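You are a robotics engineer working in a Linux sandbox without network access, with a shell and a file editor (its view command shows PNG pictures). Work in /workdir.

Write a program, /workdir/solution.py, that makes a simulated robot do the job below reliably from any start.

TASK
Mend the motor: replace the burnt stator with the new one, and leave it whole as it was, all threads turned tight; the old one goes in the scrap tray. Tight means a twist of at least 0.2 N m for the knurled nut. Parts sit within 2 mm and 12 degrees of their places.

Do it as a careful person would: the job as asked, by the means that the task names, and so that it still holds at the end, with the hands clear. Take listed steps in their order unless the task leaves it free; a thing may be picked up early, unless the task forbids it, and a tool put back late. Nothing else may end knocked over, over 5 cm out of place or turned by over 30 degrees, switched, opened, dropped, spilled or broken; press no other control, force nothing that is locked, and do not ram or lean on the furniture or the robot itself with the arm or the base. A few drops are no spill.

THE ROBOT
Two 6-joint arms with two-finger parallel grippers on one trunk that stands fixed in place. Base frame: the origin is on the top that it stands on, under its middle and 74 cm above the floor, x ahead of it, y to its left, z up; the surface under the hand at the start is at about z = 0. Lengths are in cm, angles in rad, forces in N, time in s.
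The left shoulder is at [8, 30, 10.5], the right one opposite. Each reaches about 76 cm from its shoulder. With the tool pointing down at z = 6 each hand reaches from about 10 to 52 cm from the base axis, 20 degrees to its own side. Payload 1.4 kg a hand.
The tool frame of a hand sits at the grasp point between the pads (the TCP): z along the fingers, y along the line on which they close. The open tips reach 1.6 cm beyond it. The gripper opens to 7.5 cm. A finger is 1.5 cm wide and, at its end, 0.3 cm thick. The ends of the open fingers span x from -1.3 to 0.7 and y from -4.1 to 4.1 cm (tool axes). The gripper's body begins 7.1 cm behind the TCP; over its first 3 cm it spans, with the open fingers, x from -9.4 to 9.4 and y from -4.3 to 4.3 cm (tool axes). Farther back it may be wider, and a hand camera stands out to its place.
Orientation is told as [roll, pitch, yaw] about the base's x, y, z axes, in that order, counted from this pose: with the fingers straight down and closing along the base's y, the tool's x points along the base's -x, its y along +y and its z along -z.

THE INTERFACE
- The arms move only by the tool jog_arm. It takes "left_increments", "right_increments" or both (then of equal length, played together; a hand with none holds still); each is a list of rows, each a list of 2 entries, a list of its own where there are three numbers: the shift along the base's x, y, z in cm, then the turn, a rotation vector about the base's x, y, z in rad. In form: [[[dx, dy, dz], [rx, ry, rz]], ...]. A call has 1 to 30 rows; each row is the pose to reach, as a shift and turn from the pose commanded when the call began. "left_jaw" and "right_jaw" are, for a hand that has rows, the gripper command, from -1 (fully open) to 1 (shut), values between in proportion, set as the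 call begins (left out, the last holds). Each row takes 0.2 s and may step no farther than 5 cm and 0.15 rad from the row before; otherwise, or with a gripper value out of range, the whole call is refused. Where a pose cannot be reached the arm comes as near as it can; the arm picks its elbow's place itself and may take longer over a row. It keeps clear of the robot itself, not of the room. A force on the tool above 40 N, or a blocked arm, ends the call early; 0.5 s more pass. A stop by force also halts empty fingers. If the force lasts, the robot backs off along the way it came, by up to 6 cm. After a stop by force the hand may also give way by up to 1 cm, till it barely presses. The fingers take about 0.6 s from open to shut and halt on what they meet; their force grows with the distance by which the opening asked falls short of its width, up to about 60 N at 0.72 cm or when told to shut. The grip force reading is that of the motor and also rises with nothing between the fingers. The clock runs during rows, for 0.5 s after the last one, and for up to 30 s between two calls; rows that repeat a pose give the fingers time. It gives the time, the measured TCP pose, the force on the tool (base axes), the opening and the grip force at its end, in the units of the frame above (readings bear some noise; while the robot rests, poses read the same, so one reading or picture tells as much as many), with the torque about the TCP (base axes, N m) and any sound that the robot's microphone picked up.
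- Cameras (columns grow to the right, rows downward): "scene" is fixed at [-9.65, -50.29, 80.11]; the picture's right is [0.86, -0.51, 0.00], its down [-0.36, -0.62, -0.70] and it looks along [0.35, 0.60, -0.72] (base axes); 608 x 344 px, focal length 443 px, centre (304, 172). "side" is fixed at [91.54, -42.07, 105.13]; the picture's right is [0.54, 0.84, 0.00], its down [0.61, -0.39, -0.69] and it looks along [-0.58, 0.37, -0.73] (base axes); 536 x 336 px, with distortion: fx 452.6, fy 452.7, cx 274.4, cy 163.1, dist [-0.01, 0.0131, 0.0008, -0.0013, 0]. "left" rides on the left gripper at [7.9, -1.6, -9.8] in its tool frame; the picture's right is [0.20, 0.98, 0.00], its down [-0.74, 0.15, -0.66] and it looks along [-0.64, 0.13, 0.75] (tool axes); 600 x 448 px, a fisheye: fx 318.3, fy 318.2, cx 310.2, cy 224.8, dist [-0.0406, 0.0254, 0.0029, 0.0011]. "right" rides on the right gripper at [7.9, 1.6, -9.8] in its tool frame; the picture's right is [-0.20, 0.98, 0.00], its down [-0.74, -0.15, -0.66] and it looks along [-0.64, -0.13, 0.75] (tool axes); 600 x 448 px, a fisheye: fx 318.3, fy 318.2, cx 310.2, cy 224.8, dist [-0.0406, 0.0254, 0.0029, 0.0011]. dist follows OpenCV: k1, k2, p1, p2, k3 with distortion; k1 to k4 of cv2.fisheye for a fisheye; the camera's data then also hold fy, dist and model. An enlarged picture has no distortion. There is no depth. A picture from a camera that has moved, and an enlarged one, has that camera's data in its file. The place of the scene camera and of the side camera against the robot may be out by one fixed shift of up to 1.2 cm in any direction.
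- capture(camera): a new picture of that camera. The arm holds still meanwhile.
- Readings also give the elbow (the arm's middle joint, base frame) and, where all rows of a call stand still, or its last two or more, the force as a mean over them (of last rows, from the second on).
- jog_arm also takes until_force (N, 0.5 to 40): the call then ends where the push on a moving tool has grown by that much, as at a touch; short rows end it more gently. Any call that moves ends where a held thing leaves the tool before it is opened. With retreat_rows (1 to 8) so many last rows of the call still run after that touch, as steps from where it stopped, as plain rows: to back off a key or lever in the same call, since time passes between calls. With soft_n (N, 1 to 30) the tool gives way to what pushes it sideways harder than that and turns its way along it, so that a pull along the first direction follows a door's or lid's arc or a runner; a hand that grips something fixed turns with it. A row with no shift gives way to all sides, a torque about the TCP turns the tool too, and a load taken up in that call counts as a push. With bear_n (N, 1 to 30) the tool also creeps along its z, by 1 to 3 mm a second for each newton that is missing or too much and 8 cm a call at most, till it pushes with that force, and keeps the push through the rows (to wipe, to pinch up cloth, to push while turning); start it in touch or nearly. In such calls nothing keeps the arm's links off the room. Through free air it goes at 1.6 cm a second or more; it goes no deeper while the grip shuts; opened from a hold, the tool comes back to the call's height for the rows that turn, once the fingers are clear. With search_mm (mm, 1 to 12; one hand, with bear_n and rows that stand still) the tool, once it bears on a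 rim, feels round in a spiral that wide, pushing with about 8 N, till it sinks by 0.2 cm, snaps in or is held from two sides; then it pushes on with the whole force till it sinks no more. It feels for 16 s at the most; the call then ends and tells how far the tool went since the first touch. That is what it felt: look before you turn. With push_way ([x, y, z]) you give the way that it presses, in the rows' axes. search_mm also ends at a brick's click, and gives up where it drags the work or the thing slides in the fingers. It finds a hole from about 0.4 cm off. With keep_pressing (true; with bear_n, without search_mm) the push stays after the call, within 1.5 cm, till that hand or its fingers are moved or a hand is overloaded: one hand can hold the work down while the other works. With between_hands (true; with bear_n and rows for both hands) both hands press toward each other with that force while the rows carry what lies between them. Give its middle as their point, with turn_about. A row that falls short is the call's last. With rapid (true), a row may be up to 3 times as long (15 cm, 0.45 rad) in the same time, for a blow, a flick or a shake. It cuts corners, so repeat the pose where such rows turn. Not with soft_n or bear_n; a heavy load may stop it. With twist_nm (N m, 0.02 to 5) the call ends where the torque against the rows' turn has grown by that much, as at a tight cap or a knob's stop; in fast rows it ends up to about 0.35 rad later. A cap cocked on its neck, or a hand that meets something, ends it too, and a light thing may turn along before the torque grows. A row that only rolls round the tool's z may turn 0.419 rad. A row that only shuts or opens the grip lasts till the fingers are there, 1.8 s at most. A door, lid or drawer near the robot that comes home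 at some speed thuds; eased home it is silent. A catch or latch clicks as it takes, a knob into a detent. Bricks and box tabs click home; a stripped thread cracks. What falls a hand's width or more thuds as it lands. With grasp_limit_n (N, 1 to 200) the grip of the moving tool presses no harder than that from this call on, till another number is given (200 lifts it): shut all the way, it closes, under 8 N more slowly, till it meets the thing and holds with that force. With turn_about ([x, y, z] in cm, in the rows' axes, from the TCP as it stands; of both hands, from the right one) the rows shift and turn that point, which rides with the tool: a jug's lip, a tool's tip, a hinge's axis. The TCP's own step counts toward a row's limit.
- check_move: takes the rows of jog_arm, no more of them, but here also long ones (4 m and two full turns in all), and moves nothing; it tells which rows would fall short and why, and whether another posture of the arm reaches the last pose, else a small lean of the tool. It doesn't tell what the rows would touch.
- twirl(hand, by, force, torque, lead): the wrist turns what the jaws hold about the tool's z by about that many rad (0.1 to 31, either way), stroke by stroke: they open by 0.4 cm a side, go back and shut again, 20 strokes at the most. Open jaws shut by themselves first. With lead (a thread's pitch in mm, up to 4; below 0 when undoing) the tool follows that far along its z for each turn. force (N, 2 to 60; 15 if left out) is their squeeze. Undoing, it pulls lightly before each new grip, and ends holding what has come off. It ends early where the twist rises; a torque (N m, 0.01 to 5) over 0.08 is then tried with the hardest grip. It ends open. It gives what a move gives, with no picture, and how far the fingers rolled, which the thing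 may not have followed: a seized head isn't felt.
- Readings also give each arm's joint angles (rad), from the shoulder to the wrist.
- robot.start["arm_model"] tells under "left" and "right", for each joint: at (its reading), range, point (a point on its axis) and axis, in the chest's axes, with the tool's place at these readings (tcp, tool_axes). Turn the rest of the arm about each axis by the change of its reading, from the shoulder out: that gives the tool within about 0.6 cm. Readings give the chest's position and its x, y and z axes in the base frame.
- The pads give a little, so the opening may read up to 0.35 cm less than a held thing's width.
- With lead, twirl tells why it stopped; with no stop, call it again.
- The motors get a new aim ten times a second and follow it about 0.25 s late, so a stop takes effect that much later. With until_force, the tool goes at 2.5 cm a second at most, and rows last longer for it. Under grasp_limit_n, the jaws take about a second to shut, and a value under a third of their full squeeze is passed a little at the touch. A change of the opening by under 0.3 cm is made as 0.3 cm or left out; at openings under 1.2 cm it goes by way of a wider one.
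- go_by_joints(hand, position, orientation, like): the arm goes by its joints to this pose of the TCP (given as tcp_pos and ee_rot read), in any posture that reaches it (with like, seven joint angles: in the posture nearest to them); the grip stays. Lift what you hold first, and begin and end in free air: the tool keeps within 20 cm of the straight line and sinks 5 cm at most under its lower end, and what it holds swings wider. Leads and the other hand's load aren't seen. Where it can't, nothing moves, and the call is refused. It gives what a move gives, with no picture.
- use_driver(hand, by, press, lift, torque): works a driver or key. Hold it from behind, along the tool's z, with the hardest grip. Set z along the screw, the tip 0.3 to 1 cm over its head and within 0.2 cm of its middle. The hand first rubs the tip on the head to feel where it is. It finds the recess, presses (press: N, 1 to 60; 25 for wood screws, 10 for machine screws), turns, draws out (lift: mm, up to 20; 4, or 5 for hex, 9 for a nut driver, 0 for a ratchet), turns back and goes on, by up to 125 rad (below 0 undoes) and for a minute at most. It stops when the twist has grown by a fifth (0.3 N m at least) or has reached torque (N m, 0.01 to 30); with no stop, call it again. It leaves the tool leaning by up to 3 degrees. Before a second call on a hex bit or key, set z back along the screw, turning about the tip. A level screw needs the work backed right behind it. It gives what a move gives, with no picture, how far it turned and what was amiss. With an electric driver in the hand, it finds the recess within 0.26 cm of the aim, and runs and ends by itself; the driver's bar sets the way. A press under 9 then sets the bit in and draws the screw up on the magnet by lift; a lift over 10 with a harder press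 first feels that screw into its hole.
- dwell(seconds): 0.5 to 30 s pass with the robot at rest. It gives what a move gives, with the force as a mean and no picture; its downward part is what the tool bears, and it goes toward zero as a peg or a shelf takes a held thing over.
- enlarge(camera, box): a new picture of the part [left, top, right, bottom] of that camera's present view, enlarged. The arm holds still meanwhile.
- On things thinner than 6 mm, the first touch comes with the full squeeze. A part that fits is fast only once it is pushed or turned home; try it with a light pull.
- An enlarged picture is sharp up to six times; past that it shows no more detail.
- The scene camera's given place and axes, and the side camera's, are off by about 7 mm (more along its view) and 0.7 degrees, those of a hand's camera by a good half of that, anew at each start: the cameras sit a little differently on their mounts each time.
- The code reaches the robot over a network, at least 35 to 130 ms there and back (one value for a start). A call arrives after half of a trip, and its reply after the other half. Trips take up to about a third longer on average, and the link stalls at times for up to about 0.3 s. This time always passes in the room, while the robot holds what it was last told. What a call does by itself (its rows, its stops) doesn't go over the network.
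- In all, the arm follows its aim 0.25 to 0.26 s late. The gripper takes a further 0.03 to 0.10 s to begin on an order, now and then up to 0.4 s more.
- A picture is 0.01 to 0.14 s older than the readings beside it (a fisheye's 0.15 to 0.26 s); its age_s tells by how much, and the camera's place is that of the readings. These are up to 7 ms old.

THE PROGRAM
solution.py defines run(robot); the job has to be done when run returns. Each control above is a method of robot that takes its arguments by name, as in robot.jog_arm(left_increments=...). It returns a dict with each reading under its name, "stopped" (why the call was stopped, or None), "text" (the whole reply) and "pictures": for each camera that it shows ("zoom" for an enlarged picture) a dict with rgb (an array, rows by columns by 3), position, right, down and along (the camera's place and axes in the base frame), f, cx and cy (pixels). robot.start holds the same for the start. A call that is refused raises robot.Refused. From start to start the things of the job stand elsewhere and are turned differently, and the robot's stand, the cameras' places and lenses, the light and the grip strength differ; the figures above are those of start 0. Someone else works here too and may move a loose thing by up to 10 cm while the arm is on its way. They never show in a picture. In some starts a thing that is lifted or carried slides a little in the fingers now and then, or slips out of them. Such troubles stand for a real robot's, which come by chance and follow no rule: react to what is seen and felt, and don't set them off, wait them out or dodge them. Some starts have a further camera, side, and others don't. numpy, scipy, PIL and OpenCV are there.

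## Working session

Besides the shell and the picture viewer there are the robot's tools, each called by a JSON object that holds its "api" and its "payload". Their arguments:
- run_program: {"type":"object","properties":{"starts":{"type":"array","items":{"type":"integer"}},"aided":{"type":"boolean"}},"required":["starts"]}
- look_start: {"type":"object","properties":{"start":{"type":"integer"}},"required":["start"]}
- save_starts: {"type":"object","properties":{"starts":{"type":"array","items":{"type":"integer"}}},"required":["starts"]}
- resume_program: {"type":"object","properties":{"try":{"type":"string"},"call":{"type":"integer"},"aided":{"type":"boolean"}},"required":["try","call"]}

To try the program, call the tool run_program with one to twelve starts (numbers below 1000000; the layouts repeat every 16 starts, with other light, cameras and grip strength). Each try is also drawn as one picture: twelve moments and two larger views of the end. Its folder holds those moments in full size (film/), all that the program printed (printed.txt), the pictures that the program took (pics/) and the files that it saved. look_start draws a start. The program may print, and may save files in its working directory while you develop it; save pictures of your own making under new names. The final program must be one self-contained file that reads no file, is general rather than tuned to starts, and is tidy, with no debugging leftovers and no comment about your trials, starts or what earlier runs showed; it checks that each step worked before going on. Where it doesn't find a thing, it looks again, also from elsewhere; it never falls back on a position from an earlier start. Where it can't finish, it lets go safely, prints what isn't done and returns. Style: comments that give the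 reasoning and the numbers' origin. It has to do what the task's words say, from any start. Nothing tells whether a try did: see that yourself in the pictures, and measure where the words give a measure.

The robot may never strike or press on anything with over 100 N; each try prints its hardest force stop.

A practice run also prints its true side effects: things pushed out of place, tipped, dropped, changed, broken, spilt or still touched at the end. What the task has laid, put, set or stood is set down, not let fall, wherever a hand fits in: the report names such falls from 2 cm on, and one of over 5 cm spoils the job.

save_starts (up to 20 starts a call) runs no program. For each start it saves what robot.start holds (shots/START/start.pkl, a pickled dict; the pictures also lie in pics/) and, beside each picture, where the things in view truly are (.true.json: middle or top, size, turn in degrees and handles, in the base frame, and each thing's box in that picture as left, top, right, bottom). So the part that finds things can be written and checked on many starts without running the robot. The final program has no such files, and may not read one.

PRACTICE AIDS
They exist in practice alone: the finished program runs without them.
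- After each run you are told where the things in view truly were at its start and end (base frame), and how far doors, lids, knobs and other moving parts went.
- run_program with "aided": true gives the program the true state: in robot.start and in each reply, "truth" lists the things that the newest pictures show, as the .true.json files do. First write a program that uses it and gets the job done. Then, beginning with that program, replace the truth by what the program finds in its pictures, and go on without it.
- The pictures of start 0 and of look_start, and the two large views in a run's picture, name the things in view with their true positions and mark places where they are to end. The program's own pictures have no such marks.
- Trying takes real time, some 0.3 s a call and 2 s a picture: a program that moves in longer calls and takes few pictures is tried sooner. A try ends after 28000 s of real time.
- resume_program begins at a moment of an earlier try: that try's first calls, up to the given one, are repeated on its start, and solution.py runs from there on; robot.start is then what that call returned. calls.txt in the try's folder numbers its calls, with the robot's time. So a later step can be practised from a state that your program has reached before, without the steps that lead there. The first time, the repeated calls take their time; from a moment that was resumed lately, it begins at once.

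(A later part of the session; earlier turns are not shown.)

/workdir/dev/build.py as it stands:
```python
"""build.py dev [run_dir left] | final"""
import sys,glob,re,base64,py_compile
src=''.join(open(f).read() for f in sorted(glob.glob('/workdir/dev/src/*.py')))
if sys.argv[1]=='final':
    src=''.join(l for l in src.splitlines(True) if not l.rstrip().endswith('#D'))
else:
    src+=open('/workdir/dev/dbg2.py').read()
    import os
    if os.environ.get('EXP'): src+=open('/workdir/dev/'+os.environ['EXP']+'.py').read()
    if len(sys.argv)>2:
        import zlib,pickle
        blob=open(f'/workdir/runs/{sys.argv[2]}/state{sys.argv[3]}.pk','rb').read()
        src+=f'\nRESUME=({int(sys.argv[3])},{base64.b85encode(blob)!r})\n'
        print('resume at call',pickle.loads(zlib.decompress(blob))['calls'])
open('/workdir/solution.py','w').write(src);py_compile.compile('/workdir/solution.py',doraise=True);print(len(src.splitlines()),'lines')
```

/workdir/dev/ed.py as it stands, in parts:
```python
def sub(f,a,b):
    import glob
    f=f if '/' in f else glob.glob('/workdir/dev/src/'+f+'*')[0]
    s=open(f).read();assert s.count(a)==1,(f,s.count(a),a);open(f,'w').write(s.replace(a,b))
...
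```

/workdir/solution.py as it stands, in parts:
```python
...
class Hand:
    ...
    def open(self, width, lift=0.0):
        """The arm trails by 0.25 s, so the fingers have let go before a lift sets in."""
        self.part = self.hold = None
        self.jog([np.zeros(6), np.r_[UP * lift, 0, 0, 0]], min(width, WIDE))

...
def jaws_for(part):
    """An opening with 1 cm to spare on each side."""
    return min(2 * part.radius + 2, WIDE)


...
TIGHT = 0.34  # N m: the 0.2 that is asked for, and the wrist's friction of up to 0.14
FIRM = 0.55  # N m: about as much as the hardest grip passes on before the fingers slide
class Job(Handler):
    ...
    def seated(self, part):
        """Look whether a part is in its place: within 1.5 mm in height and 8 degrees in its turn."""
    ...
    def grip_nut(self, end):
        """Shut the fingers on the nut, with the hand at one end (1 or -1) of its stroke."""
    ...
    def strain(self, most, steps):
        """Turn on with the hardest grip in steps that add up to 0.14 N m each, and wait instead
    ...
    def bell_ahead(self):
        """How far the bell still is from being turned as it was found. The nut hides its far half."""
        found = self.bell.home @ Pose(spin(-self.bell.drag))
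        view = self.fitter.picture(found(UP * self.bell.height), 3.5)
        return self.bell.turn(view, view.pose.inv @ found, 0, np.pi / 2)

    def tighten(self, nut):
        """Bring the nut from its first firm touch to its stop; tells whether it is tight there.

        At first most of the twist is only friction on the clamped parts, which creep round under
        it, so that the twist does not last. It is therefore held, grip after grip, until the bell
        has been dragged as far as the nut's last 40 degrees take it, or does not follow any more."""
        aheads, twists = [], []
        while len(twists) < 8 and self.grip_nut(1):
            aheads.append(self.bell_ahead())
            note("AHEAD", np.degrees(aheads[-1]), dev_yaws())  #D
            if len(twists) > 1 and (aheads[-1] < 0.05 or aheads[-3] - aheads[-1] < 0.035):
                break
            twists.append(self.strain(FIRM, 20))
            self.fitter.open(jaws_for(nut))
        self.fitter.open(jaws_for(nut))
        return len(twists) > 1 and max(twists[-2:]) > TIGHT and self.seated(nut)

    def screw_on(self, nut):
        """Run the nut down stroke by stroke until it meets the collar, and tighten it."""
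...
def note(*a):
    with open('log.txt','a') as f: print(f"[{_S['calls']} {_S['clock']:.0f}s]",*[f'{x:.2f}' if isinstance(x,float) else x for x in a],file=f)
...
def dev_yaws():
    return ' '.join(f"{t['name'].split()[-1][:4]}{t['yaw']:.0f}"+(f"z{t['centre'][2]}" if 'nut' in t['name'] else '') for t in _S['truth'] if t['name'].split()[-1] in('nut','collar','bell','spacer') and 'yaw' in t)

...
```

```bash
cd /workdir/runs; for d in 027_start244 025_start244 027_start243 ; do echo == $d; sed -n '/START NUT/,$p' $d/log.txt | grep -E "look nut|STRAIN|TWIST True|AUDIT|pull|rests|look bell|SEATED|PROFILE|AHEAD" | sed 's/  */ /g' | sed -E 's/look nut.*\| true \[[^]]*\]/nut/' | cut -c1-170 | awk '/nut z/{printf "%s %s; ", $(NF-2), $(NF-1); next} {print "\n" $0}' | grep -v '^$' | head -30; done; for d in 034_*; do echo == $d; sed -n '/TWIST True/,$p' $d/log.txt | grep -E "AHEAD|AUDIT" | sed 's/  */ /g' | cut -c1-120; done
```

```text
== 027_start244
== 025_start244
[653 702s] rests [31.16 12.89 9.87] 0.57
[656 710s] pull 0.05
z9.85 y147.0; z9.75 y-37.0; z9.75 y139.0; z9.65 y-46.0; z9.55 y129.0; z9.55 y-58.0; z9.45 y115.0; z9.35 y-69.0; z9.35 y106.0; z9.25 y-79.0; z9.25 y97.0; 
[761 890s] STRAIN [0.0, 0.2, 0.39, 0.44, 0.45, 0.47]
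[761 890s] TWIST True 0.47 0.08
z9.15 y69.0; 
[764 891s] SEATED? nut [-0.03 -0. 0.1 ] 0.00
== 027_start243
== 034_start244
[848 965s] AHEAD 10.67 spac-94 bell-79 coll-101 nut33z9.8
[896 1007s] AHEAD -5.01 spac-109 bell-97 coll-122 nut8z9.8
[946 1052s] AHEAD -14.90 spac-117 bell-108 coll-134 nut-5z9.8
[1098 1158s] AUDIT past contact 99.00 bell-108 coll-134 nut-5z9.8 .24 .25 .22 .29 .35 .46 .47 .41
== 034_start248
[762 910s] AHEAD 14.69 spac-91 bell-72 coll-95 nut70z9.8
[805 956s] AHEAD 7.72 spac-96 bell-81 coll-107 nut56z9.8
[852 1001s] AHEAD 3.57 spac-99 bell-86 coll-114 nut49z9.8
[891 1046s] AHEAD -2.05 spac-103 bell-92 coll-121 nut40z9.8
[1050 1161s] AUDIT past contact 56.00 bell-92 coll-121 nut40z9.8 .29 .20 .32 .49 .62 .61 .53 .39
== 034_start250
[759 916s] AHEAD 18.08 spac-91 bell-72 coll-95 nut36z9.8
[807 959s] AHEAD 13.25 spac-93 bell-77 coll-102 nut28z9.8
[858 1004s] AHEAD 8.12 spac-96 bell-82 coll-108 nut22z9.8
[905 1047s] AHEAD 4.35 spac-98 bell-86 coll-113 nut17z9.8
[953 1089s] AHEAD 1.24 spac-100 bell-88 coll-117 nut13z9.8
[1155 1230s] AUDIT past contact 50.00 bell-88 coll-117 nut13z9.8 .19 .19 .36 .46 .50 .45 .37 .27
== 034_start259
[743 903s] AHEAD 13.12 spac-93 bell-76 coll-98 nut61z9.8
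[791 949s] AHEAD 7.24 spac-98 bell-84 coll-109 nut49z9.8
[838 998s] AHEAD 1.78 spac-102 bell-89 coll-116 nut41z9.8
[957 1088s] AUDIT past contact 63.00 bell-89 coll-116 nut41z9.8 .35 .38 .26 .16 .31 .47 .62 .52
== 034_start260
[769 916s] AHEAD 16.05 spac-91 bell-73 coll-95 nut27z9.8
[817 961s] AHEAD 11.52 spac-94 bell-79 coll-104 nut18z9.8
[864 1006s] AHEAD 5.71 spac-98 bell-84 coll-111 nut10z9.8
[911 1051s] AHEAD 3.35 spac-100 bell-89 coll-116 nut5z9.8
[959 1097s] AHEAD -1.50 spac-103 bell-93 coll-122 nut-1z9.8
[1130 1218s] AUDIT past contact 54.00 bell-93 coll-122 nut-1z9.8 .34 .39 .30 .21 .27 .49 .61 .56
== 034_start261
[803 1013s] AHEAD 15.00 spac-91 bell-73 coll-95 nut77z9.8
[850 1064s] AHEAD 9.91 spac-95 bell-80 coll-105 nut66z9.8
[892 1114s] AHEAD -0.65 spac-100 bell-87 coll-114 nut56z9.8
[997 1200s] AUDIT past contact 50.00 bell-87 coll-114 nut56z9.8 .29 .50 .60 .60 .53 .45 .37 .24
```

```bash
cd /workdir/runs; grep -E "bell" 025_start244/log.txt | sed 's/  */ /g' | cut -c1-150 | tail -8; sed -n '/START NUT/,$p' 025_start244/log.txt | tail -32 | sed 's/  */ /g' | cut -c1-170; cat 027_start244/log.txt | sed 's/  */ /g' | cut -c1-170 | grep -v jog | head -30; ls -d 02[89]* 03*
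```

```text
[539 618s] inspect bell 0.94 [ 0. 0. -0.] [-0.01 0.01 -0.04] [31.16 12.77 7.98] | true [31.1, 13.0] z7.95 y-89.0 t0
[542 619s] inspect bell 0.94 [ 0. -0. -0.] [ 0.03 0. -0.06] [30.94 12.92 7.26] | true [30.9, 13.1] z7.25 y-89.0 t0
[545 620s] inspect bell 0.92 [-0. 0. 0.] [-0.05 -0.03 -0.15] [31.06 12.85 7.18] | true [31.0, 13.1] z7.05 y-89.0 t0
[548 621s] inspect bell 0.92 [-0. 0. 0.] [-0.05 0.03 0.06] [31.06 12.84 6.96] | true [31.0, 13.1] z6.95 y-89.0 t0
[560 629s] inspect bell 0.93 [ 0.01 -0. -0.01] [0.09 0.14 0.48] [31.11 12.78 4.04] | true [31.0, 13.0] z4.05 y-89.0 t0
[560 629s] seat bell [ 0.07 -0.01 -0.01] 0.89
[565 634s] look bell 0.89 [31.02 12.83 4.09] [-179.66 0.3 ] | true [31.0, 13.0] z4.05 y-89.0 t0
[565 634s] SEATED? bell [-0.01 0.04 0.04] 0.39
[743 874s] jog l 24 [-0.27 -0.23 0. ] tips [31.14 12.67 9.45] yaw 57 lag [-0.08 0.19 0.15] F [1.5, -1.9, 0.9] T [-0.02, 0.04, -0.08] o 4.83 
[744 874s] sight 0.96 [-0.03 -0.04 -0. ] [0.1 0.08 0.1 ]
[745 874s] look nut 0.87 [31.08 12.74 9.28] [-0. 0.96] | true [31.0, 13.0] z9.25 y97.0 t0
[746 875s] jog l 1 [-0.15 0.09 0.06] tips [30.84 12.96 9.42] yaw 59 lag [ 0.01 -0. 0.24] F [-1.6, 1.3, -1.3] T [-0.06, 0.0, -0.04] o 4.83 
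[747 876s] jog l 1 [ 0.18 -0.16 0.11] tips [30.89 12.98 9.47] yaw 59 lag [ 0.15 -0.19 0.3 ] F [-1.2, -0.5, -0.5] T [0.01, 0.06, 0.0] o 4.83 
[748 877s] jog l 1 [ 0.14 -0.19 0.06] tips [30.95 12.87 9.5 ] yaw 59 lag [ 0.22 -0.27 0.33] F [-1.0, 0.6, -1.5] T [0.0, 0.03, 0.02] o 4.83 
[749 878s] jog l 2 [0. 0. 0.] tips [31.05 12.8 9.5 ] yaw 58 lag [ 0.13 -0.21 0.33] F [-1.5, 0.4, 0.9] T [0.05, 0.09, 0.08] o 2.62 
[750 880s] jog l 25 [ 0.27 0.41 -0.06] tips [31.12 12.77 9.49] yaw 39 lag [ 0.13 -0.21 0.33] F [0.4, -0.2, 0.1] T [0.08, -0.02, -0.05] o 2.62 stopped in row 4 (left hand)
[751 881s] jog l 2 [0. 0. 0.] tips [31.12 12.77 9.49] yaw 39 lag [ 0.13 -0.21 0.33] F [-0.8, 1.0, -0.8] T [0.07, 0.11, 0.01] o 2.62 
[752 882s] jog l 1 [-0.01 0.01 -0. ] tips [31.1 12.75 9.49] yaw 39 lag [ 0.15 -0.18 0.32] F [0.2, 0.4, -0.5] T [0.1, 0.1, 0.25] o 2.62 
[754 883s] jog l 1 [-0.01 0.01 -0. ] tips [31.11 12.76 9.49] yaw 38 lag [ 0.13 -0.19 0.32] F [0.0, -1.8, -0.4] T [0.3, 0.23, 0.41] o 2.62 
[756 885s] jog l 1 [-0.01 0.01 -0. ] tips [31.11 12.74 9.49] yaw 36 lag [ 0.12 -0.19 0.32] F [-0.4, -1.0, 0.2] T [0.03, 0.03, 0.47] o 2.62 
[758 887s] jog l 1 [-0.01 0.01 -0. ] tips [31.14 12.77 9.51] yaw 34 lag [ 0.09 -0.2 0.3 ] F [1.5, -3.8, 1.7] T [0.26, 0.16, 0.64] o 2.62 
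[760 889s] jog l 1 [-0.01 0.01 -0. ] tips [31.1 12.67 9.48] yaw 32 lag [ 0.11 -0.16 0.32] F [-1.5, -0.6, -0.5] T [0.26, 0.19, 0.67] o 2.62 
[761 890s] STRAIN [0.0, 0.2, 0.39, 0.44, 0.45, 0.47]
[761 890s] TWIST True 0.47 0.08
[762 891s] jog l 2 [0. 0. 0.] tips [31. 12.87 9.49] yaw 29 lag [ 0.22 -0.33 0.31] F [-0.2, 0.7, 0.3] T [0.03, 0.05, 0.04] o 4.81 
[763 891s] sight 0.86 [0.08 0.25 0.02] [-0.16 -0.44 0.36]
[764 891s] look nut 0.85 [31. 12.79 9.3 ] [58.59 1.25] | true [31.0, 13.0] z9.15 y69.0 t0
[764 891s] SEATED? nut [-0.03 -0. 0.1 ] 0.00
[764 891s] SAVED 1
[764 891s] STEP see that the burnt stator is still in the tray
[764 891s] tray 0 None | true [21.8, -10.7] z1.10 y-73.0 t0
[765 892s] jog l 2 [ 0. -0. 2.89] tips [31.05 13.16 11.96] yaw 29 lag [ 0.26 -0.37 0.75] F [-0.2, 1.8, -2.5] T [0.0, -0.06, 0.08] o 4.81 
[766 893s] jog l 1 [ 0.1 -0.02 0.44] tips [31.16 13.1 12.53] yaw 29 lag [ 0.26 -0.34 0.62] F [-2.9, 1.1, -3.2] T [-0.05, -0.03, 0.07] o 4.81 
[767 898s] jog l 23 [-8.06 31.13 2.88] tips [23.02 44.25 15.7 ] yaw 40 lag [ 0.07 -0.42 0.32] F [2.4, 0.0, 0.7] T [0.03, 0.03, 0.05] o 4.81 
[768 902s] jog r 17 [-3.39 31.71 -0.16] tips [ 18.98 -12.23 15.06] yaw 54 lag [-0.24 0.25 0.11] F [0.1, -0.9, -0.1] T [-0.01, 0.07, 0.05] o 7.51 
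[769 902s] tray 0.9106371 [ 21.8 -10.8 0. ] | true [21.8, -10.7] z1.10 y-73.0 t0
[770 902s] look burnt stator 0.70 [ 21.84 -10.91 0.29] [59.88 1.06] | true [21.9, -10.8] z0.40 y151.0 t0
[770 902s] SAVED 0
[771 904s] jog r 2 [0. 0. 0.] tips [ 18.98 -12.23 15.06] yaw 54 lag [-0.24 0.25 0.11] F [-0.1, -0.8, -0.8] T [0.0, 0.05, 0.04] o 7.51 
[772 908s] jog r 17 [ 3.32 -31.62 0.34] tips [ 22.73 -44.09 15.37] yaw -40 lag [-0.14 0.16 0.14] F [0.6, -0.2, -0.5] T [-0.02, 0.01, 0.02] o 7.51 
[0 0s] STEP find the things
[4 7s] mount left [ 0.67 -0.16 0.32] 1.00
[12 14s] motor? [30.6 13.6 0. ] 0.7600397 0.96
[12 14s] motor? [30.8 13. 0. ] 0.7740179 0.88
[12 14s] motor? [30.6 12.4 0. ] 0.83885664 0.88
[12 14s] motor [30.98 12.73 0. ] -0.58 [-0.05 -0.13 -0.01] [-0.73 -0.18 -0.04]
[15 23s] mount right [-0.16 0.17 0.13] 1.00
[24 31s] sight 0.90 [-0.3 0.26 0. ] [ 0.29 -1.85 1.28]
[24 31s] tray 0.9149215 [ 21.6 -10.8 0. ] | true [21.8, -10.7] z1.10 y-73.0 t0
[24 31s] SEEK new stator [30.98 12.73 0. ]
[28 36s] look new stator 0.81 [38.02 -5.46 -0.05] [20.98 0.32] | true [38.2, -4.9] z0.00 y112.0 t0
[28 36s] SAVED 1
[28 36s] STEP twist
[31 47s] sight 0.89 [ 0.11 -0.02 -0.14] [ 0.96 -0.16 0.04]
[32 47s] look nut 0.86 [30.96 12.71 9.17] [179.42 0.14] | true [31.0, 13.0] z9.15 y-90.0 t0
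[62 74s] PROFILE undo as found -0.19 -0.20 -0.23 -0.22 -0.17 -0.18 -0.17 -0.21 -0.16 -0.16 -0.15 -0.12 15 y-90.0 t0 15 y-64.0 t0
[65 78s] sight 1.00 [ 0.05 -0.01 0.06] [ 0.29 -0.01 0.24]
[66 78s] look nut 0.93 [30.96 12.76 9.23] [179.42 0.26] | true [31.0, 13.0] z9.15 y-64.0 t0
[72 89s] sight 1.00 [-0.11 0.11 0.02] [ 0.08 0.07 -0.24]
[73 89s] look nut 0.88 [31.02 12.75 9.26] [179.42 0.15] | true [31.0, 13.0] z9.25 y121.0 t0
[98 111s] PROFILE free, tightening way 0.10 0.08 0.07 0.03 0.05 0.05 0.07 0.04 0.05 0.07 25 y121.0 t0 .25 y99.0 t0
[101 115s] sight 0.91 [ 0.16 -0.05 -0.04] [-0.04 0.15 0.31]
[102 115s] look nut 0.87 [31.01 12.72 9.27] [179.42 0.16] | true [31.0, 13.0] z9.25 y99.0 t0
[125 135s] PROFILE free, undoing way -0.05 -0.06 -0.07 -0.06 -0.08 -0.08 -0.09 -0.13 .25 y99.0 t0 25 y117.0 t0
[128 140s] sight 0.96 [-0.18 -0.15 0.01] [ 0.09 0.31 -0.67]
[129 140s] look nut 0.89 [31.06 12.71 9.28] [179.42 0.33] | true [31.0, 13.0] z9.25 y117.0 t0
[133 149s] TWIST False 0 0.08
[136 156s] sight 0.96 [-0.05 0.02 0.01] [ 0.06 -0.01 -0.08]
[137 156s] look nut 0.93 [31.04 12.71 9.24] [179.42 0.35] | true [31.0, 13.0] z9.15 y-67.0 t0
[169 186s] STRAIN [0.0, 0.15, 0.22, 0.34, 0.27, 0.27, 0.25, 0.21, 0.19, 0.24, 0.3, 0.33, 0.33, 0.37]
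028_start248
029_start248
030_start248
031_start248
031_start250
032_start248
033_start248
034_start244
034_start248
034_start250
034_start259
034_start260
034_start261
```

```bash
cd /workdir/runs; for d in 028_start248 029_start248 030_start248 031_start248 031_start250 032_start248 033_start248; do echo == $d; grep -E "PROFILE|TW |EXP" $d/log.txt | sed 's/  */ /g' | cut -c1-100 | head -24; done | head -150
```

```text
== 028_start248
[791 938s] PROFILE undo bell-89 coll-94 nut87
[800 946s] PROFILE -0.19 -0.34 -0.31 -0.40 hand-87 bell-87 coll-92 nut92 [1.6, 0.0, -0.4] [0.03, -0.
[809 953s] PROFILE -0.24 -0.23 -0.22 -0.16 hand-76 bell-86 coll-90 nut103 [2.4, 0.4, 0.8] [0.1, 0.19
[818 960s] PROFILE -0.15 -0.14 -0.12 -0.12 hand-67 bell-86 coll-89 nut112 [-1.7, 2.2, 0.5] [-0.14, 0
[827 968s] PROFILE -0.13 -0.14 -0.10 -0.05 hand-57 bell-85 coll-89 nut121 [0.1, -0.3, 1.0] [-0.01, 0
[836 975s] PROFILE -0.07 0.00 -0.07 -0.11 hand-48 bell-85 coll-89 nut131 [0.7, -0.5, -0.3] [0.06, 0.
[845 983s] PROFILE -0.05 -0.08 -0.09 -0.08 hand-39 bell-85 coll-89 nut140 [0.7, 0.7, -0.4] [-0.07, 0
[852 991s] PROFILE tighten bell-85 coll-89 nut141
[861 998s] PROFILE 0.03 0.06 0.05 0.07 hand38 bell-85 coll-89 nut132 [0.0, 0.5, -0.2] [-0.27, -0.1] 
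[870 1006s] PROFILE 0.09 0.06 0.09 0.10 hand30 bell-85 coll-89 nut123 [0.3, -0.6, -0.3] [-0.06, -0.0
[879 1013s] PROFILE 0.05 0.07 0.08 0.12 hand21 bell-86 coll-89 nut114 [0.9, -1.4, 0.9] [0.29, 0.04] 
[888 1021s] PROFILE 0.09 0.12 0.14 0.12 hand12 bell-86 coll-90 nut104 [1.2, -2.6, -0.1] [0.12, 0.02]
[897 1028s] PROFILE 0.17 0.17 0.19 0.29 hand4 bell-87 coll-91 nut96 [0.6, -2.9, 0.1] [0.21, -0.01] 2
[906 1035s] PROFILE 0.30 0.35 0.36 0.41 hand-5 bell-89 coll-94 nut89 [-1.9, -1.1, -0.4] [0.43, -0.09
[915 1043s] PROFILE 0.45 0.49 0.53 0.57 hand-13 bell-91 coll-97 nut82 [-1.4, -0.3, 0.5] [0.51, -0.08
[924 1050s] PROFILE 0.64 0.60 0.59 0.53 hand-22 bell-93 coll-100 nut78 [0.0, -1.5, -0.3] [0.17, 0.07
[933 1058s] PROFILE 0.52 0.52 0.44 0.42 hand-32 bell-94 coll-102 nut76 [-0.4, -1.4, 0.4] [0.28, -0.0
[942 1065s] PROFILE 0.41 0.32 0.28 0.30 hand-42 bell-95 coll-103 nut75 [-0.5, -1.1, 0.0] [0.29, -0.0
[951 1072s] PROFILE 0.32 0.41 0.52 0.61 hand-49 bell-96 coll-104 nut73 [-0.8, -2.0, -0.5] [0.22, -0.
[960 1080s] PROFILE 0.64 0.67 0.64 0.63 hand-58 bell-98 coll-107 nut70 [-1.8, 0.2, -0.6] [0.19, -0.3
[970 1091s] PROFILE tighten bell-98 coll-107 nut70
[979 1099s] PROFILE 0.27 0.21 0.27 0.36 hand40 bell-99 coll-108 nut70 [0.1, -0.9, 0.4] [-0.03, 0.01]
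[988 1106s] PROFILE 0.44 0.57 0.57 0.62 hand33 bell-100 coll-110 nut67 [-0.9, -0.3, 0.8] [0.14, -0.1
[997 1114s] PROFILE 0.67 0.63 0.57 0.52 hand23 bell-102 coll-112 nut65 [0.0, 0.4, 0.0] [-0.32, -0.3]
== 029_start248
[620 710s] PROFILE stroke 9.88 bell-86 coll-30 nut154z10.5
[627 726s] PROFILE stroke 9.80 bell-86 coll-30 nut-30z10.4
[634 742s] PROFILE stroke 9.78 bell-86 coll-30 nut144z10.4
[642 759s] PROFILE stroke 9.67 bell-86 coll-30 nut-43z10.3
[649 775s] PROFILE stroke 9.62 bell-86 coll-30 nut132z10.2
[656 791s] PROFILE stroke 9.56 bell-86 coll-30 nut-51z10.2
[666 810s] PROFILE stroke 9.50 bell-86 coll-30 nut123z10.1
[676 828s] PROFILE stroke 9.43 bell-86 coll-30 nut-62z10.0
[686 848s] PROFILE stroke 9.40 bell-86 coll-30 nut113z10.0
[693 864s] PROFILE stroke 9.32 bell-86 coll-30 nut-75z9.9
[700 880s] PROFILE stroke 9.25 bell-86 coll-30 nut101z9.8
[710 890s] PROFILE tighten bell-86 coll-30 nut79z9.8
[719 898s] PROFILE 0.25 0.25 0.28 0.29 hand40 bell-86 coll-30 nut72z9.8 [-0.8, -0.7, 1.1] [-0.13, -0
[728 905s] PROFILE 0.30 0.31 0.31 0.58 hand32 bell-86 coll-30 nut65z9.8 [-1.4, -0.3, 0.3] [0.06, -0.
[737 913s] PROFILE 0.69 0.77 0.70 0.65 hand24 bell-86 coll-30 nut65z9.8 [-0.5, 1.3, 0.4] [-0.12, -0.
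[746 920s] PROFILE 0.56 0.48 0.42 0.31 hand13 bell-86 coll-30 nut65z9.8 [-1.2, 1.8, 0.6] [-0.24, -0.
[755 927s] PROFILE 0.27 0.23 0.31 0.42 hand4 bell-86 coll-30 nut65z9.8 [-0.4, -0.3, 1.4] [0.07, 0.06
[764 935s] PROFILE 0.62 0.67 0.76 0.73 hand-3 bell-86 coll-30 nut65z9.8 [0.2, 0.7, 1.2] [0.18, 0.09]
[773 942s] PROFILE 0.72 0.63 0.50 0.26 hand-15 bell-86 coll-30 nut65z9.8 [1.8, 0.3, 1.6] [-0.08, 0.1
[782 950s] PROFILE 0.29 0.38 0.45 0.50 hand-23 bell-86 coll-30 nut65z9.8 [1.2, 0.6, 1.0] [-0.02, 0.1
[791 956s] PROFILE 0.09 -0.01 0.05 0.04 hand-31 bell-86 coll-30 nut65z9.8 [0.6, 0.2, -0.9] [-0.01, 0
[800 964s] PROFILE 0.06 0.06 0.03 0.02 hand-40 bell-86 coll-30 nut65z9.8 [0.2, -0.3, -1.5] [-0.02, -
[809 972s] PROFILE 0.09 0.02 0.04 0.05 hand-49 bell-86 coll-30 nut65z9.8 [-0.5, 0.8, -0.6] [0.0, -0.
[818 979s] PROFILE 0.02 0.05 0.04 0.01 hand-59 bell-86 coll-30 nut65z9.8 [2.5, -1.8, -0.1] [0.02, -0
== 030_start248
[803 953s] PROFILE pull 0.9 bell-89 coll-94 nut118z9.9
[812 960s] PROFILE 0.04 0.11 0.09 0.15 hand39 bell-89 coll-94 nut111z9.8 [-2.4, 1.5, -7.7] [-0.28, -
[821 968s] PROFILE 0.13 0.13 0.08 0.20 hand30 bell-89 coll-95 nut101z9.8 [-0.8, -1.8, -4.9] [-0.18, 
[830 975s] PROFILE 0.21 0.27 0.27 0.33 hand22 bell-90 coll-97 nut93z9.8 [-3.3, 1.5, -8.3] [-0.11, -0
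[839 983s] PROFILE 0.36 0.42 0.40 0.42 hand14 bell-92 coll-100 nut87z9.8 [-0.8, -0.3, -5.3] [-0.25, 
[848 990s] PROFILE 0.43 0.37 0.38 0.34 hand4 bell-94 coll-102 nut85z9.8 [0.7, -1.5, -5.1] [0.0, -0.0
[857 998s] PROFILE 0.26 0.19 0.25 0.29 hand-6 bell-94 coll-102 nut84z9.8 [-0.7, -0.7, -6.5] [-0.12, 
[866 1005s] PROFILE 0.35 0.49 0.54 0.60 hand-13 bell-96 coll-105 nut81z9.8 [-0.6, 0.2, -6.5] [0.13, 
[875 1012s] PROFILE 0.58 0.61 0.63 0.59 hand-22 bell-98 coll-108 nut77z9.8 [-0.8, -1.0, -6.2] [0.27,
[907 1046s] PROFILE pull 0.4 bell-98 coll-108 nut119z9.9
[916 1054s] PROFILE 0.09 0.12 0.11 0.10 hand39 bell-98 coll-108 nut111z9.8 [-0.5, -0.1, -2.2] [0.0, 
[925 1061s] PROFILE 0.13 0.15 0.15 0.18 hand30 bell-99 coll-109 nut102z9.8 [0.3, -1.2, -2.5] [0.15, 
[934 1069s] PROFILE 0.20 0.26 0.27 0.28 hand22 bell-100 coll-111 nut94z9.8 [-0.6, 0.3, -3.8] [0.11, 
[943 1076s] PROFILE 0.32 0.39 0.46 0.45 hand14 bell-101 coll-113 nut87z9.8 [-1.6, -0.5, -3.2] [0.4, 
[952 1084s] PROFILE 0.43 0.37 0.36 0.34 hand4 bell-103 coll-115 nut85z9.8 [0.9, -0.4, -2.1] [-0.09, 
[961 1091s] PROFILE 0.25 0.22 0.20 0.27 hand-5 bell-103 coll-116 nut84z9.8 [1.7, -1.2, -2.1] [0.24, 
[970 1099s] PROFILE 0.37 0.45 0.58 0.59 hand-12 bell-105 coll-119 nut81z9.8 [-1.2, 0.4, -4.0] [0.31,
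[979 1106s] PROFILE 0.60 0.66 0.64 0.62 hand-21 bell-108 coll-122 nut77z9.8 [-0.9, 0.7, -4.2] [0.06,
[1013 1142s] PROFILE fast 0.44 bell-108 coll-123 nut75z9.8
[1055 1212s] PROFILE twirl bell-107 coll-122 nut88z9.8 clock: 1212.4 / left_tcp_pos: [26.43, 8.51, 1
[1057 1272s] PROFILE twirl bell-107 coll-122 nut88z9.8 clock: 1271.5 / left_tcp_pos: [26.2, 8.59, 9.
== 031_start248
[44 59s] PROFILE undisturbed bell-90 coll-90 nut-31z9.9
[53 66s] PROFILE 0.05 0.07 0.08 0.06 hand39 bell-90 coll-90 nut-39z9.9 [-0.3, 0.3, 1.6] [0.02, -0.04
[62 74s] PROFILE 0.10 0.08 0.08 0.09 hand30 bell-90 coll-90 nut-48z9.9 [-0.1, -0.2, 0.1] [0.02, -0.0
[71 81s] PROFILE 0.11 0.08 0.14 0.10 hand21 bell-90 coll-90 nut-59z9.8 [-1.5, -1.1, 0.5] [0.08, 0.0]
[80 89s] PROFILE 0.10 0.12 0.09 0.13 hand12 bell-91 coll-91 nut-68z9.8 [-0.6, -1.5, -0.1] [0.22, 0.0
[89 96s] PROFILE 0.17 0.17 0.16 0.17 hand3 bell-92 coll-93 nut-76z9.8 [-0.2, 0.7, -0.3] [0.14, -0.03
[98 104s] PROFILE 0.19 0.24 0.21 0.20 hand-6 bell-94 coll-96 nut-85z9.8 [-0.4, 0.2, 0.0] [0.08, 0.0]
[107 111s] PROFILE 0.24 0.26 0.25 0.29 hand-14 bell-97 coll-100 nut-94z9.8 [-0.5, -0.3, 0.8] [0.2, 0
[116 118s] PROFILE 0.26 0.26 0.27 0.28 hand-23 bell-101 coll-104 nut-102z9.8 [-1.0, 1.1, -0.2] [0.17
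[125 126s] PROFILE 0.29 0.30 0.34 0.33 hand-32 bell-105 coll-108 nut-111z9.8 [-3.0, 1.4, 0.8] [0.23,
[134 133s] PROFILE 0.40 0.38 0.41 0.42 hand-41 bell-109 coll-114 nut-119z9.8 [-0.9, -0.7, -0.6] [0.2
[143 141s] PROFILE 0.41 0.44 0.43 0.33 hand-50 bell-114 coll-119 nut-125z9.8 [0.4, -1.7, -0.9] [0.16
[152 148s] PROFILE 0.38 0.38 0.32 0.31 hand-60 bell-117 coll-122 nut-128z9.8 [-0.6, 0.1, 0.0] [0.09,
[161 156s] PROFILE 0.25 0.22 0.22 0.30 hand-69 bell-118 coll-124 nut-129z9.8 [-0.2, -0.8, -0.4] [0.0
[170 163s] PROFILE 0.40 0.40 0.47 0.47 hand-77 bell-122 coll-128 nut-134z9.8 [0.6, 0.2, 0.6] [0.03, 
[375 485s] PROFILE stroke 9.98 bell-110 coll-115 nut162z10.5
[383 501s] PROFILE stroke 9.89 bell-110 coll-115 nut-21z10.5
[393 520s] PROFILE stroke 9.83 bell-110 coll-115 nut155z10.4
[401 536s] PROFILE stroke 9.79 bell-110 coll-115 nut-30z10.4
[408 553s] PROFILE stroke 9.71 bell-110 coll-115 nut144z10.3
[418 571s] PROFILE stroke 9.64 bell-110 coll-115 nut-42z10.2
[426 587s] PROFILE stroke 9.56 bell-110 coll-115 nut133z10.2
[436 605s] PROFILE stroke 9.50 bell-110 coll-115 nut-50z10.1
[444 622s] PROFILE stroke 9.50 bell-110 coll-115 nut125z10.0
== 031_start250
[43 60s] PROFILE undisturbed bell-90 coll-90 nut-31z9.9
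[52 67s] PROFILE 0.10 0.07 0.06 0.08 hand43 bell-90 coll-90 nut-40z9.9 [0.8, -0.6, 0.6] [-0.27, -0.1
[61 74s] PROFILE 0.07 0.08 0.07 0.14 hand34 bell-90 coll-90 nut-49z9.8 [-0.1, -0.7, -0.1] [-0.21, -0
[70 82s] PROFILE 0.12 0.11 0.13 0.10 hand25 bell-90 coll-90 nut-58z9.8 [0.5, -0.5, -0.1] [-0.2, -0.0
[79 89s] PROFILE 0.14 0.15 0.11 0.14 hand16 bell-91 coll-92 nut-68z9.8 [-0.9, -0.6, -0.4] [0.0, 0.09
[88 96s] PROFILE 0.11 0.17 0.17 0.18 hand7 bell-93 coll-94 nut-77z9.8 [1.3, -1.2, 1.7] [0.1, 0.05] 2
[97 103s] PROFILE 0.21 0.21 0.19 0.17 hand-1 bell-95 coll-96 nut-85z9.8 [-1.2, -1.5, -0.4] [0.16, 0.
[106 111s] PROFILE 0.23 0.25 0.24 0.28 hand-10 bell-97 coll-100 nut-94z9.8 [-1.6, -2.6, 0.0] [0.27, 
[115 118s] PROFILE 0.28 0.35 0.29 0.29 hand-19 bell-101 coll-104 nut-103z9.8 [-0.7, -1.6, 0.3] [0.29
[124 125s] PROFILE 0.29 0.33 0.34 0.34 hand-28 bell-105 coll-109 nut-111z9.8 [0.2, -2.7, 0.7] [0.11,
[133 132s] PROFILE 0.39 0.36 0.39 0.39 hand-37 bell-109 coll-114 nut-117z9.8 [0.2, -2.3, 0.6] [0.22,
[142 140s] PROFILE 0.29 0.34 0.35 0.32 hand-47 bell-113 coll-118 nut-121z9.8 [-3.0, -0.9, -0.7] [0.2
[151 147s] PROFILE 0.31 0.30 0.25 0.25 hand-57 bell-114 coll-120 nut-123z9.8 [-1.1, -0.9, 0.1] [0.09
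[160 154s] PROFILE 0.19 0.22 0.30 0.29 hand-65 bell-116 coll-121 nut-124z9.8 [-2.0, -0.2, 0.3] [0.05
[169 162s] PROFILE 0.39 0.44 0.45 0.49 hand-74 bell-119 coll-126 nut-129z9.8 [-1.9, -0.2, -0.5] [0.0
[356 442s] PROFILE stroke 9.87 bell-118 coll-124 nut106z10.5
[364 460s] PROFILE stroke 9.83 bell-118 coll-124 nut-78z10.4
[371 476s] PROFILE stroke 9.74 bell-118 coll-124 nut97z10.4
[381 495s] PROFILE stroke 9.65 bell-118 coll-124 nut-88z10.3
[391 514s] PROFILE stroke 9.58 bell-118 coll-124 nut86z10.2
[400 533s] PROFILE stroke 9.55 bell-118 coll-124 nut-101z10.2
[407 550s] PROFILE stroke 9.49 bell-118 coll-124 nut75z10.1
[414 567s] PROFILE stroke 9.46 bell-118 coll-124 nut-110z10.0
[424 586s] PROFILE stroke 9.33 bell-118 coll-124 nut65z10.0
== 032_start248
[790 935s] PROFILE grip bell-89 coll-94 nut87z9.8 2.58
[801 944s] PROFILE +0.22 +0.37 +0.41 +0.50 +0.53 hand21 bell-91 coll-97 nut84z9.8 2.58 944
[812 955s] PROFILE +0.60 0.40 +0.55 0.44 +0.61 hand14 bell-93 coll-101 nut79z9.8 2.60 955
[823 966s] PROFILE 0.46 +0.61 0.50 +0.58 0.47 hand9 bell-96 coll-104 nut75z9.8 2.60 966
[834 977s] PROFILE +0.63 0.47 +0.68 0.48 +0.61 hand3 bell-98 coll-108 nut71z9.8 2.62 977
[841 984s] PROFILE grip bell-98 coll-108 nut71z9.8 2.62
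[852 993s] PROFILE +0.28 +0.48 +0.43 +0.41 +0.35 hand20 bell-99 coll-109 nut70z9.8 2.62 993
[863 1002s] PROFILE +0.32 +0.22 +0.24 +0.27 +0.40 hand9 bell-100 coll-109 nut70z9.8 2.55 1002
[874 1013s] PROFILE +0.50 +0.61 0.48 +0.60 0.45 hand3 bell-102 coll-112 nut67z9.8 2.58 1013
[885 1024s] PROFILE +0.64 0.54 +0.64 0.52 +0.60 hand-3 bell-104 coll-115 nut64z9.8 2.60 1024
[894 1033s] PROFILE grip bell-104 coll-115 nut64z9.8 2.60
[905 1044s] PROFILE +0.29 +0.59 0.49 +0.58 0.51 hand25 bell-105 coll-117 nut62z9.8 2.60 1044
[916 1055s] PROFILE +0.59 0.49 +0.61 0.50 +0.54 hand18 bell-107 coll-119 nut60z9.8 2.62 1055
[927 1065s] PROFILE +0.55 0.43 +0.50 +0.45 +0.41 hand9 bell-108 coll-120 nut58z9.8 2.62 1065
[938 1074s] PROFILE +0.34 +0.27 +0.22 +0.31 +0.41 hand-3 bell-108 coll-120 nut58z9.8 2.55 1074
[946 1082s] PROFILE grip bell-108 coll-120 nut58z9.8 2.58
[957 1092s] PROFILE +0.27 +0.39 +0.48 +0.60 0.46 hand23 bell-109 coll-122 nut57z9.8 2.58 1092
[968 1103s] PROFILE +0.60 0.49 +0.65 0.53 +0.66 hand17 bell-111 coll-124 nut55z9.8 2.60 1103
[979 1115s] PROFILE 0.51 +0.60 0.50 +0.61 0.50 hand12 bell-112 coll-126 nut52z9.8 2.62 1115
[990 1124s] PROFILE +0.51 +0.52 +0.43 +0.38 +0.31 hand-0 bell-113 coll-126 nut52z9.8 2.62 1124
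[999 1132s] PROFILE grip bell-113 coll-126 nut52z9.8 2.60
[1010 1141s] PROFILE +0.17 +0.19 +0.31 +0.36 +0.46 hand20 bell-113 coll-127 nut52z9.8 2.55 1141
[1021 1152s] PROFILE +0.52 +0.63 0.56 0.51 +0.64 hand15 bell-115 coll-129 nut50z9.8 2.60 1152
[1032 1164s] PROFILE 0.55 0.51 +0.68 0.59 0.54 hand12 bell-116 coll-130 nut48z9.8 2.60 1164
== 033_start248
[803 952s] PROFILE grip bell-89 coll-94 nut111z9.8 2.62
[816 983s] PROFILE 0.10 0.11 0.09 0.12 0.07 0.11 hand34 bell-89 coll-94 nut107z9.8 2.62
```

```bash
cd /workdir/dev; grep -n "drag\|\.home\b" src/2*.py src/3*.py src/4*.py src/5*.py | cut -c1-190; sed -n '/^class Part/,/def /p' src/25_models.py | head -30
```

```text
src/25_models.py:67:    drag = 0.0  # how far the nut turns it along in coming tight
src/25_models.py:79:        self.home = None  # where it belongs
src/25_models.py:127:    drag = 0.35
src/30_hand.py:44:        self.home = Pose(np.array(model["tool_axes"]).T, model["tcp"] + chest)
src/30_hand.py:100:        tool = chain @ self.home
src/40_look.py:284:            part.home = motor @ Pose(spin(np.pi), UP * part.seat)
src/40_look.py:285:            part.place = None if part is self.new else part.home
src/50_handle.py:66:        efforts = {grip: self.effort(part, part.home, grip) for grip in grips}
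class Part:
    """A round part. Its frame lies in the middle of its underside, z along the hole."""

    twelfths = range(12)  # the ways round that it can be gripped
    drag = 0.0  # how far the nut turns it along in coming tight

    def __init__(self, name, radius, height, seat, grip, arcs, face, colour, gates=(TIP,)):
```

```bash
cd /workdir/dev; sed -n '60,215p' src/25_models.py; sed -n '275,292p' src/40_look.py
```

```text
    return np.vstack([finger_points(opening, -1), finger_points(opening, 1), body])


class Part:
    """A round part. Its frame lies in the middle of its underside, z along the hole."""

    twelfths = range(12)  # the ways round that it can be gripped
    drag = 0.0  # how far the nut turns it along in coming tight

    def __init__(self, name, radius, height, seat, grip, arcs, face, colour, gates=(TIP,)):
        self.name, self.radius, self.height = name, radius, height
        self.seat = seat  # height of its underside in the whole motor
        self.grip = grip  # height of the fingertips over its underside
        self.arcs = arcs  # edges: radius, height, middle (0 = towards the eye) and half span
        self.face = face  # inner and outer radius of its plainest ring, seen from above
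        self.colour = colour  # a radius on its top, and a test for the tint there
        self.gates = gates  # heights of its underside at which a hole has to find a peg
        self.drum = (radius - 0.02, 0.03, height - 0.03)  # radius and ends of its side
        self.place = None  # where it was last seen or left
        self.home = None  # where it belongs

    def body(self):
        """Points round both rims."""
        return np.vstack([arc(self.radius, z, 12)[0] for z in (0, self.height)])

    def outline(self, eye):
        near = heading(eye)
        return [Edge(arc(r, z, int(8 + 8 * half), near + mid, half)) for r, z, mid, half in self.arcs]

    def agreement(self, view, outline, T):
        """How well the picture bears out a pose. Glare and blur shift edges by 0.2 mm, so it is
        judged at 50 pixels per cm."""
        coarse = view.shrunk(50 * T.p[2] / view.f[0])
        return fit(coarse, outline, T, lambda P: T.to(P) / 0.02, (2,))[1] * self.coloured(view, T)

    def tint_at(self, view, T, radius):
        return np.median(tint(view.colours(T(arc(radius, self.height - 0.1)[0])[None]))[0], axis=0)

    def coloured(self, view, T):
        radius, test = self.colour
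        return test(*self.tint_at(view, T, radius))

    def unhidden(self, outline, shaft):
        """An outline less what the shaft hides, whose tip is so far over the part's underside."""
        if shaft < self.height:
            return outline
        return lambda eye: [e.without(behind(e.X, eye, 0.43, self.height, shaft)) for e in outline(eye)]

    def turn(self, view, T, shaft):
        """By how much it is turned against this pose; a plain ring does not show that."""
        return 0.0

    def topness(self, view, T):
        """How much the end that is the top in this pose looks like it."""
        return 0.0

    def find(self, view, guesses, spread, sigma, scales=(1.0,), shaft=0.0):
        """Pose in the camera's frame, and how well the outline agrees."""
        outline = self.unhidden(self.outline, shaft)
        T, _ = match(view, outline, guesses, spread, sigma, scales, fine=True)
        T = T @ Pose(spin(-(guesses[0].inv @ T).yaw))
        return T @ Pose(spin(self.turn(view, T, shaft))), self.agreement(view, outline, T)


class Bell(Part):
    """A can with six spokes. Its x axis points between two of them."""

    drag = 0.35

    def __init__(self):
        arcs = [(2.855, 4.3, 0, 1.4), (2.855, 4.3, np.pi, 1.2), (2.18, 4.3, 0, 1.4), (2.18, 4.3, np.pi, 1.2),
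                (2.905, 3.545, 0, 1.0), (2.905, 0.035, 0, 1.0), (1.2, 4.3, np.pi, 1.3), (0.75, 4.3, 0, np.pi)]
        # Its bearing meets the shaft's tip, and its can the stator, when its rim is at about 6.6.
        super().__init__("bell", 2.9, 4.3, 4.05, 0.7, arcs, (2.18, 2.87), (2.5, lambda red, blue: blue > 0.4),
                         (TIP, 6.6))

    def turn(self, view, T, shaft, half=np.pi):
        """The phase of the purple spokes along a circle, or along the part of it that faces the eye."""
        X = arc(1.7, 4.1, 180, heading(T.inv.p), half)[0]
        purple = view.colours(T(X[None]))[0] @ CHANNELS["blue"]
        return np.angle(-purple @ np.exp(6j * np.arctan2(X[:, 1], X[:, 0]))) / 6

    def topness(self, view, T):
        """The can is black but for a purple band round its top."""
        return np.median(view.colours(T(arc(2.9, 3.95, 20, heading(T.inv.p), 0.8)[0][None]))[0] @ CHANNELS["blue"])


class Stator(Part):
    """Twelve pole shoes round a steel hub. Its x axis points to the keyway and the white dot."""

    def __init__(self, name, test):
        # The bore first passes the shaft's tip, then the tube whose top is at 6.45.
        super().__init__(name, 2.4, 2.2, 4.3, 0.45, [], (0.8, 1.17), (1.65, test), (TIP, 6.45))
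        self.drum = (2.33, 0.17, 2.03)

    def outline(self, eye):
        return [Edge(arc(1.17, 2.2, 40), "light", -1), Edge(arc(0.8, 2.2, 30), "light", 1)]

    def keyed_outline(self, eye):
        """The hub but for its keyway, the dot, and the ends of the shoes that face the eye."""
        edges = [Edge(arc(1.17, 2.2, 40), "light", -1), Edge(arc(0.8, 2.2, 30, np.pi, 2.6), "light", 1),
                 Edge(arc(0.24, 2.19, 10, heading(eye) + np.pi, 1.8, (2.045, 0)), "light", -1)]
        for R in map(spin, np.arange(12) * np.pi / 6):
            if R[:, 0] @ unit(eye * [1, 1, 0]) > 0.5:
                edges += [Edge(line(R @ [2.33, -0.4, z], R @ [2.33, 0.4, z], 6)) for z in (0.245, 1.9)]
        return edges

    def coloured(self, view, T):
        """The windings' tint is taken against the steel hub's, which cancels any colour cast."""
        radius, test = self.colour
        return test(*self.tint_at(view, T, radius) - self.tint_at(view, T, 1.0))

    def whiteness(self, view, T):
        """At 180 places round the top: how white a patch of the dot's size is all over."""
        X = np.array([arc(2.045, 2.19, 180, np.pi, centre=c)[0] for c in arc(0.14, 0, 6)[0]])
        return np.sort(view.colours(T(X)).min(2), axis=0)[:3].mean(0)

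    def turn(self, view, T, shaft):
        """The key's side is where the dot is and the hub, at the keyway, is dark. The shaft's tip
        is white too, so what lies behind it is left out."""
        dot = self.whiteness(view, T)
        if shaft > self.height:
            dot *= ~behind(arc(2.045, 2.19, 180, np.pi)[0], T.inv.p, 0.55, self.height, shaft + 0.2)
        keyway = view.colours(T(arc(0.93, 2.2, 180, np.pi)[0][None]))[0].mean(1)
        return ((dot - 0.5 * keyway).argmax() + 0.5) * np.pi / 90

    def topness(self, view, T):
        """Only the top has the dot, which shows unless the face is seen edge on."""
        dot = self.whiteness(view, T)
        return (dot.max() - np.percentile(dot, 85) - 50) * (unit(T.inv.p - UP * self.height)[2] > 0.4)

    def find(self, view, guesses, spread, sigma, scales=(1.0,), shaft=0.0):
        """The hub gives its place and the dot its turn; the whole outline then refines both."""
        first, _ = super().find(view, guesses, spread, sigma, scales, shaft)

        def prior(P):
            return np.r_[first.inv(P.p) / np.minimum(sigma[0], 0.3),
                         rotvec(first.R.T @ P.R) / [sigma[1], sigma[1], 0.1]]

        outline = self.unhidden(self.keyed_outline, shaft)
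        T, _ = fit(view, outline, first, prior, (6, 4, 3, 2, 2))
        return T, self.agreement(view, outline, T)


class Fallen(Part):
    """A part that leans on something or lies on its side. It stands in as an upright part, which is
    looked for and picked up like any other; its top has tipped towards this one's -x."""

    twelfths = (0, 6)  # the pads go on the axis that it has tipped about

    def __init__(self, part):
        super().__init__(part.name, part.radius, 2 * part.radius, None, part.radius, [], part.face, part.colour)
        self.part, self.tilt = part, None  # the true part, and its pose in this one's frame

    def outline(self, eye):
        """A plain cylinder, with the part's face on the end that shows."""
    def get_bearings(self):
        """Find the motor, both arms' errors, the bare table, the tray and the new stator."""
        for hand in self.hands:
            # The hands may begin beside the motor's top: first up, then back to the robot.
            hand.follow([hand.pose.moved(np.array([-1, 0, 3, 0, 0, 0])), self.lookout(hand, 0)], opening=WIDE)
        views = self.find_motor()
        self.chart(self.fitter, views)
        hand, motor = self.helper, self.bench.motor
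        for part in self.bench.parts:
            part.home = motor @ Pose(spin(np.pi), UP * part.seat)
            part.place = None if part is self.new else part.home
        views = self.survey(hand, range(4))
        for index in (3, 2, 3.5, 1):
            post = self.lookout(hand, index)
            turn = np.clip(wrap(heading(motor.p - post.p) - post.yaw), -1.3, 1.3)
            self.travel(hand, self.lookout(hand, index, turn))
            if self.sight(hand, first=True):
                break
```

```bash
cd /workdir/dev; cat ed.py | head -20; python3 - <<'E'
from ed import *
sub('25','    drag = 0.35\n','    drag = 0.3\n')
sub('60','''        At first most of the twist is only friction on the clamped parts, which creep round under
        it, so that the twist does not last. It is therefore held, grip after grip, until the bell
        has been dragged as far as the nut's last 40 degrees take it, or does not follow any more."""
        aheads, twists = [], []
        while len(twists) < 8 and self.grip_nut(1):
            aheads.append(self.bell_ahead())
            note("AHEAD", np.degrees(aheads[-1]), dev_yaws())  #D
            if len(twists) > 1 and (aheads[-1] < 0.05 or aheads[-3] - aheads[-1] < 0.035):
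                break
            twists.append(self.strain(FIRM, 20))
            self.fitter.open(jaws_for(nut))
        self.fitter.open(jaws_for(nut))
        return len(twists) > 1 and max(twists[-2:]) > TIGHT and self.seated(nut)
''','''        At first most of the twist is only friction on the clamped parts, which creep round under
        it, so that the twist does not last. It is therefore held, grip after grip, until the bell
        has been dragged back to its old turn, which takes the nut some 50 degrees past the touch.
        A step drags the bell by under a degree, so the last grips are kept short."""
        twists = []
        while len(twists) < 8 and self.grip_nut(1):
            ahead = self.bell_ahead()
            note("AHEAD", np.degrees(ahead), dev_yaws())  #D
            if twists and ahead < 0:
                break
            twists.append(self.strain(FIRM, np.clip(11 + 40 * ahead, 8, 20)))
            self.fitter.open(jaws_for(nut))
        self.fitter.open(jaws_for(nut))
        return max(twists[-2:], default=0) > TIGHT and self.seated(nut)
''')
E
EXP=exp_audit python3 build.py dev; python3 -c "import ast;ast.parse(open('/workdir/solution.py').read())"
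```

```text
def sub(f,a,b):
    import glob
    f=f if '/' in f else glob.glob('/workdir/dev/src/'+f+'*')[0]
    s=open(f).read();assert s.count(a)==1,(f,s.count(a),a);open(f,'w').write(s.replace(a,b))
def between(f,a,b,new):
    import glob
    f=f if '/' in f else glob.glob('/workdir/dev/src/'+f+'*')[0]
    s=open(f).read();assert s.count(a)==1,(f,s.count(a),a);i=s.index(a);j=s.index(b,i+1) if b else len(s);open(f,'w').write(s[:i]+new+s[j:])
2010 lines
```

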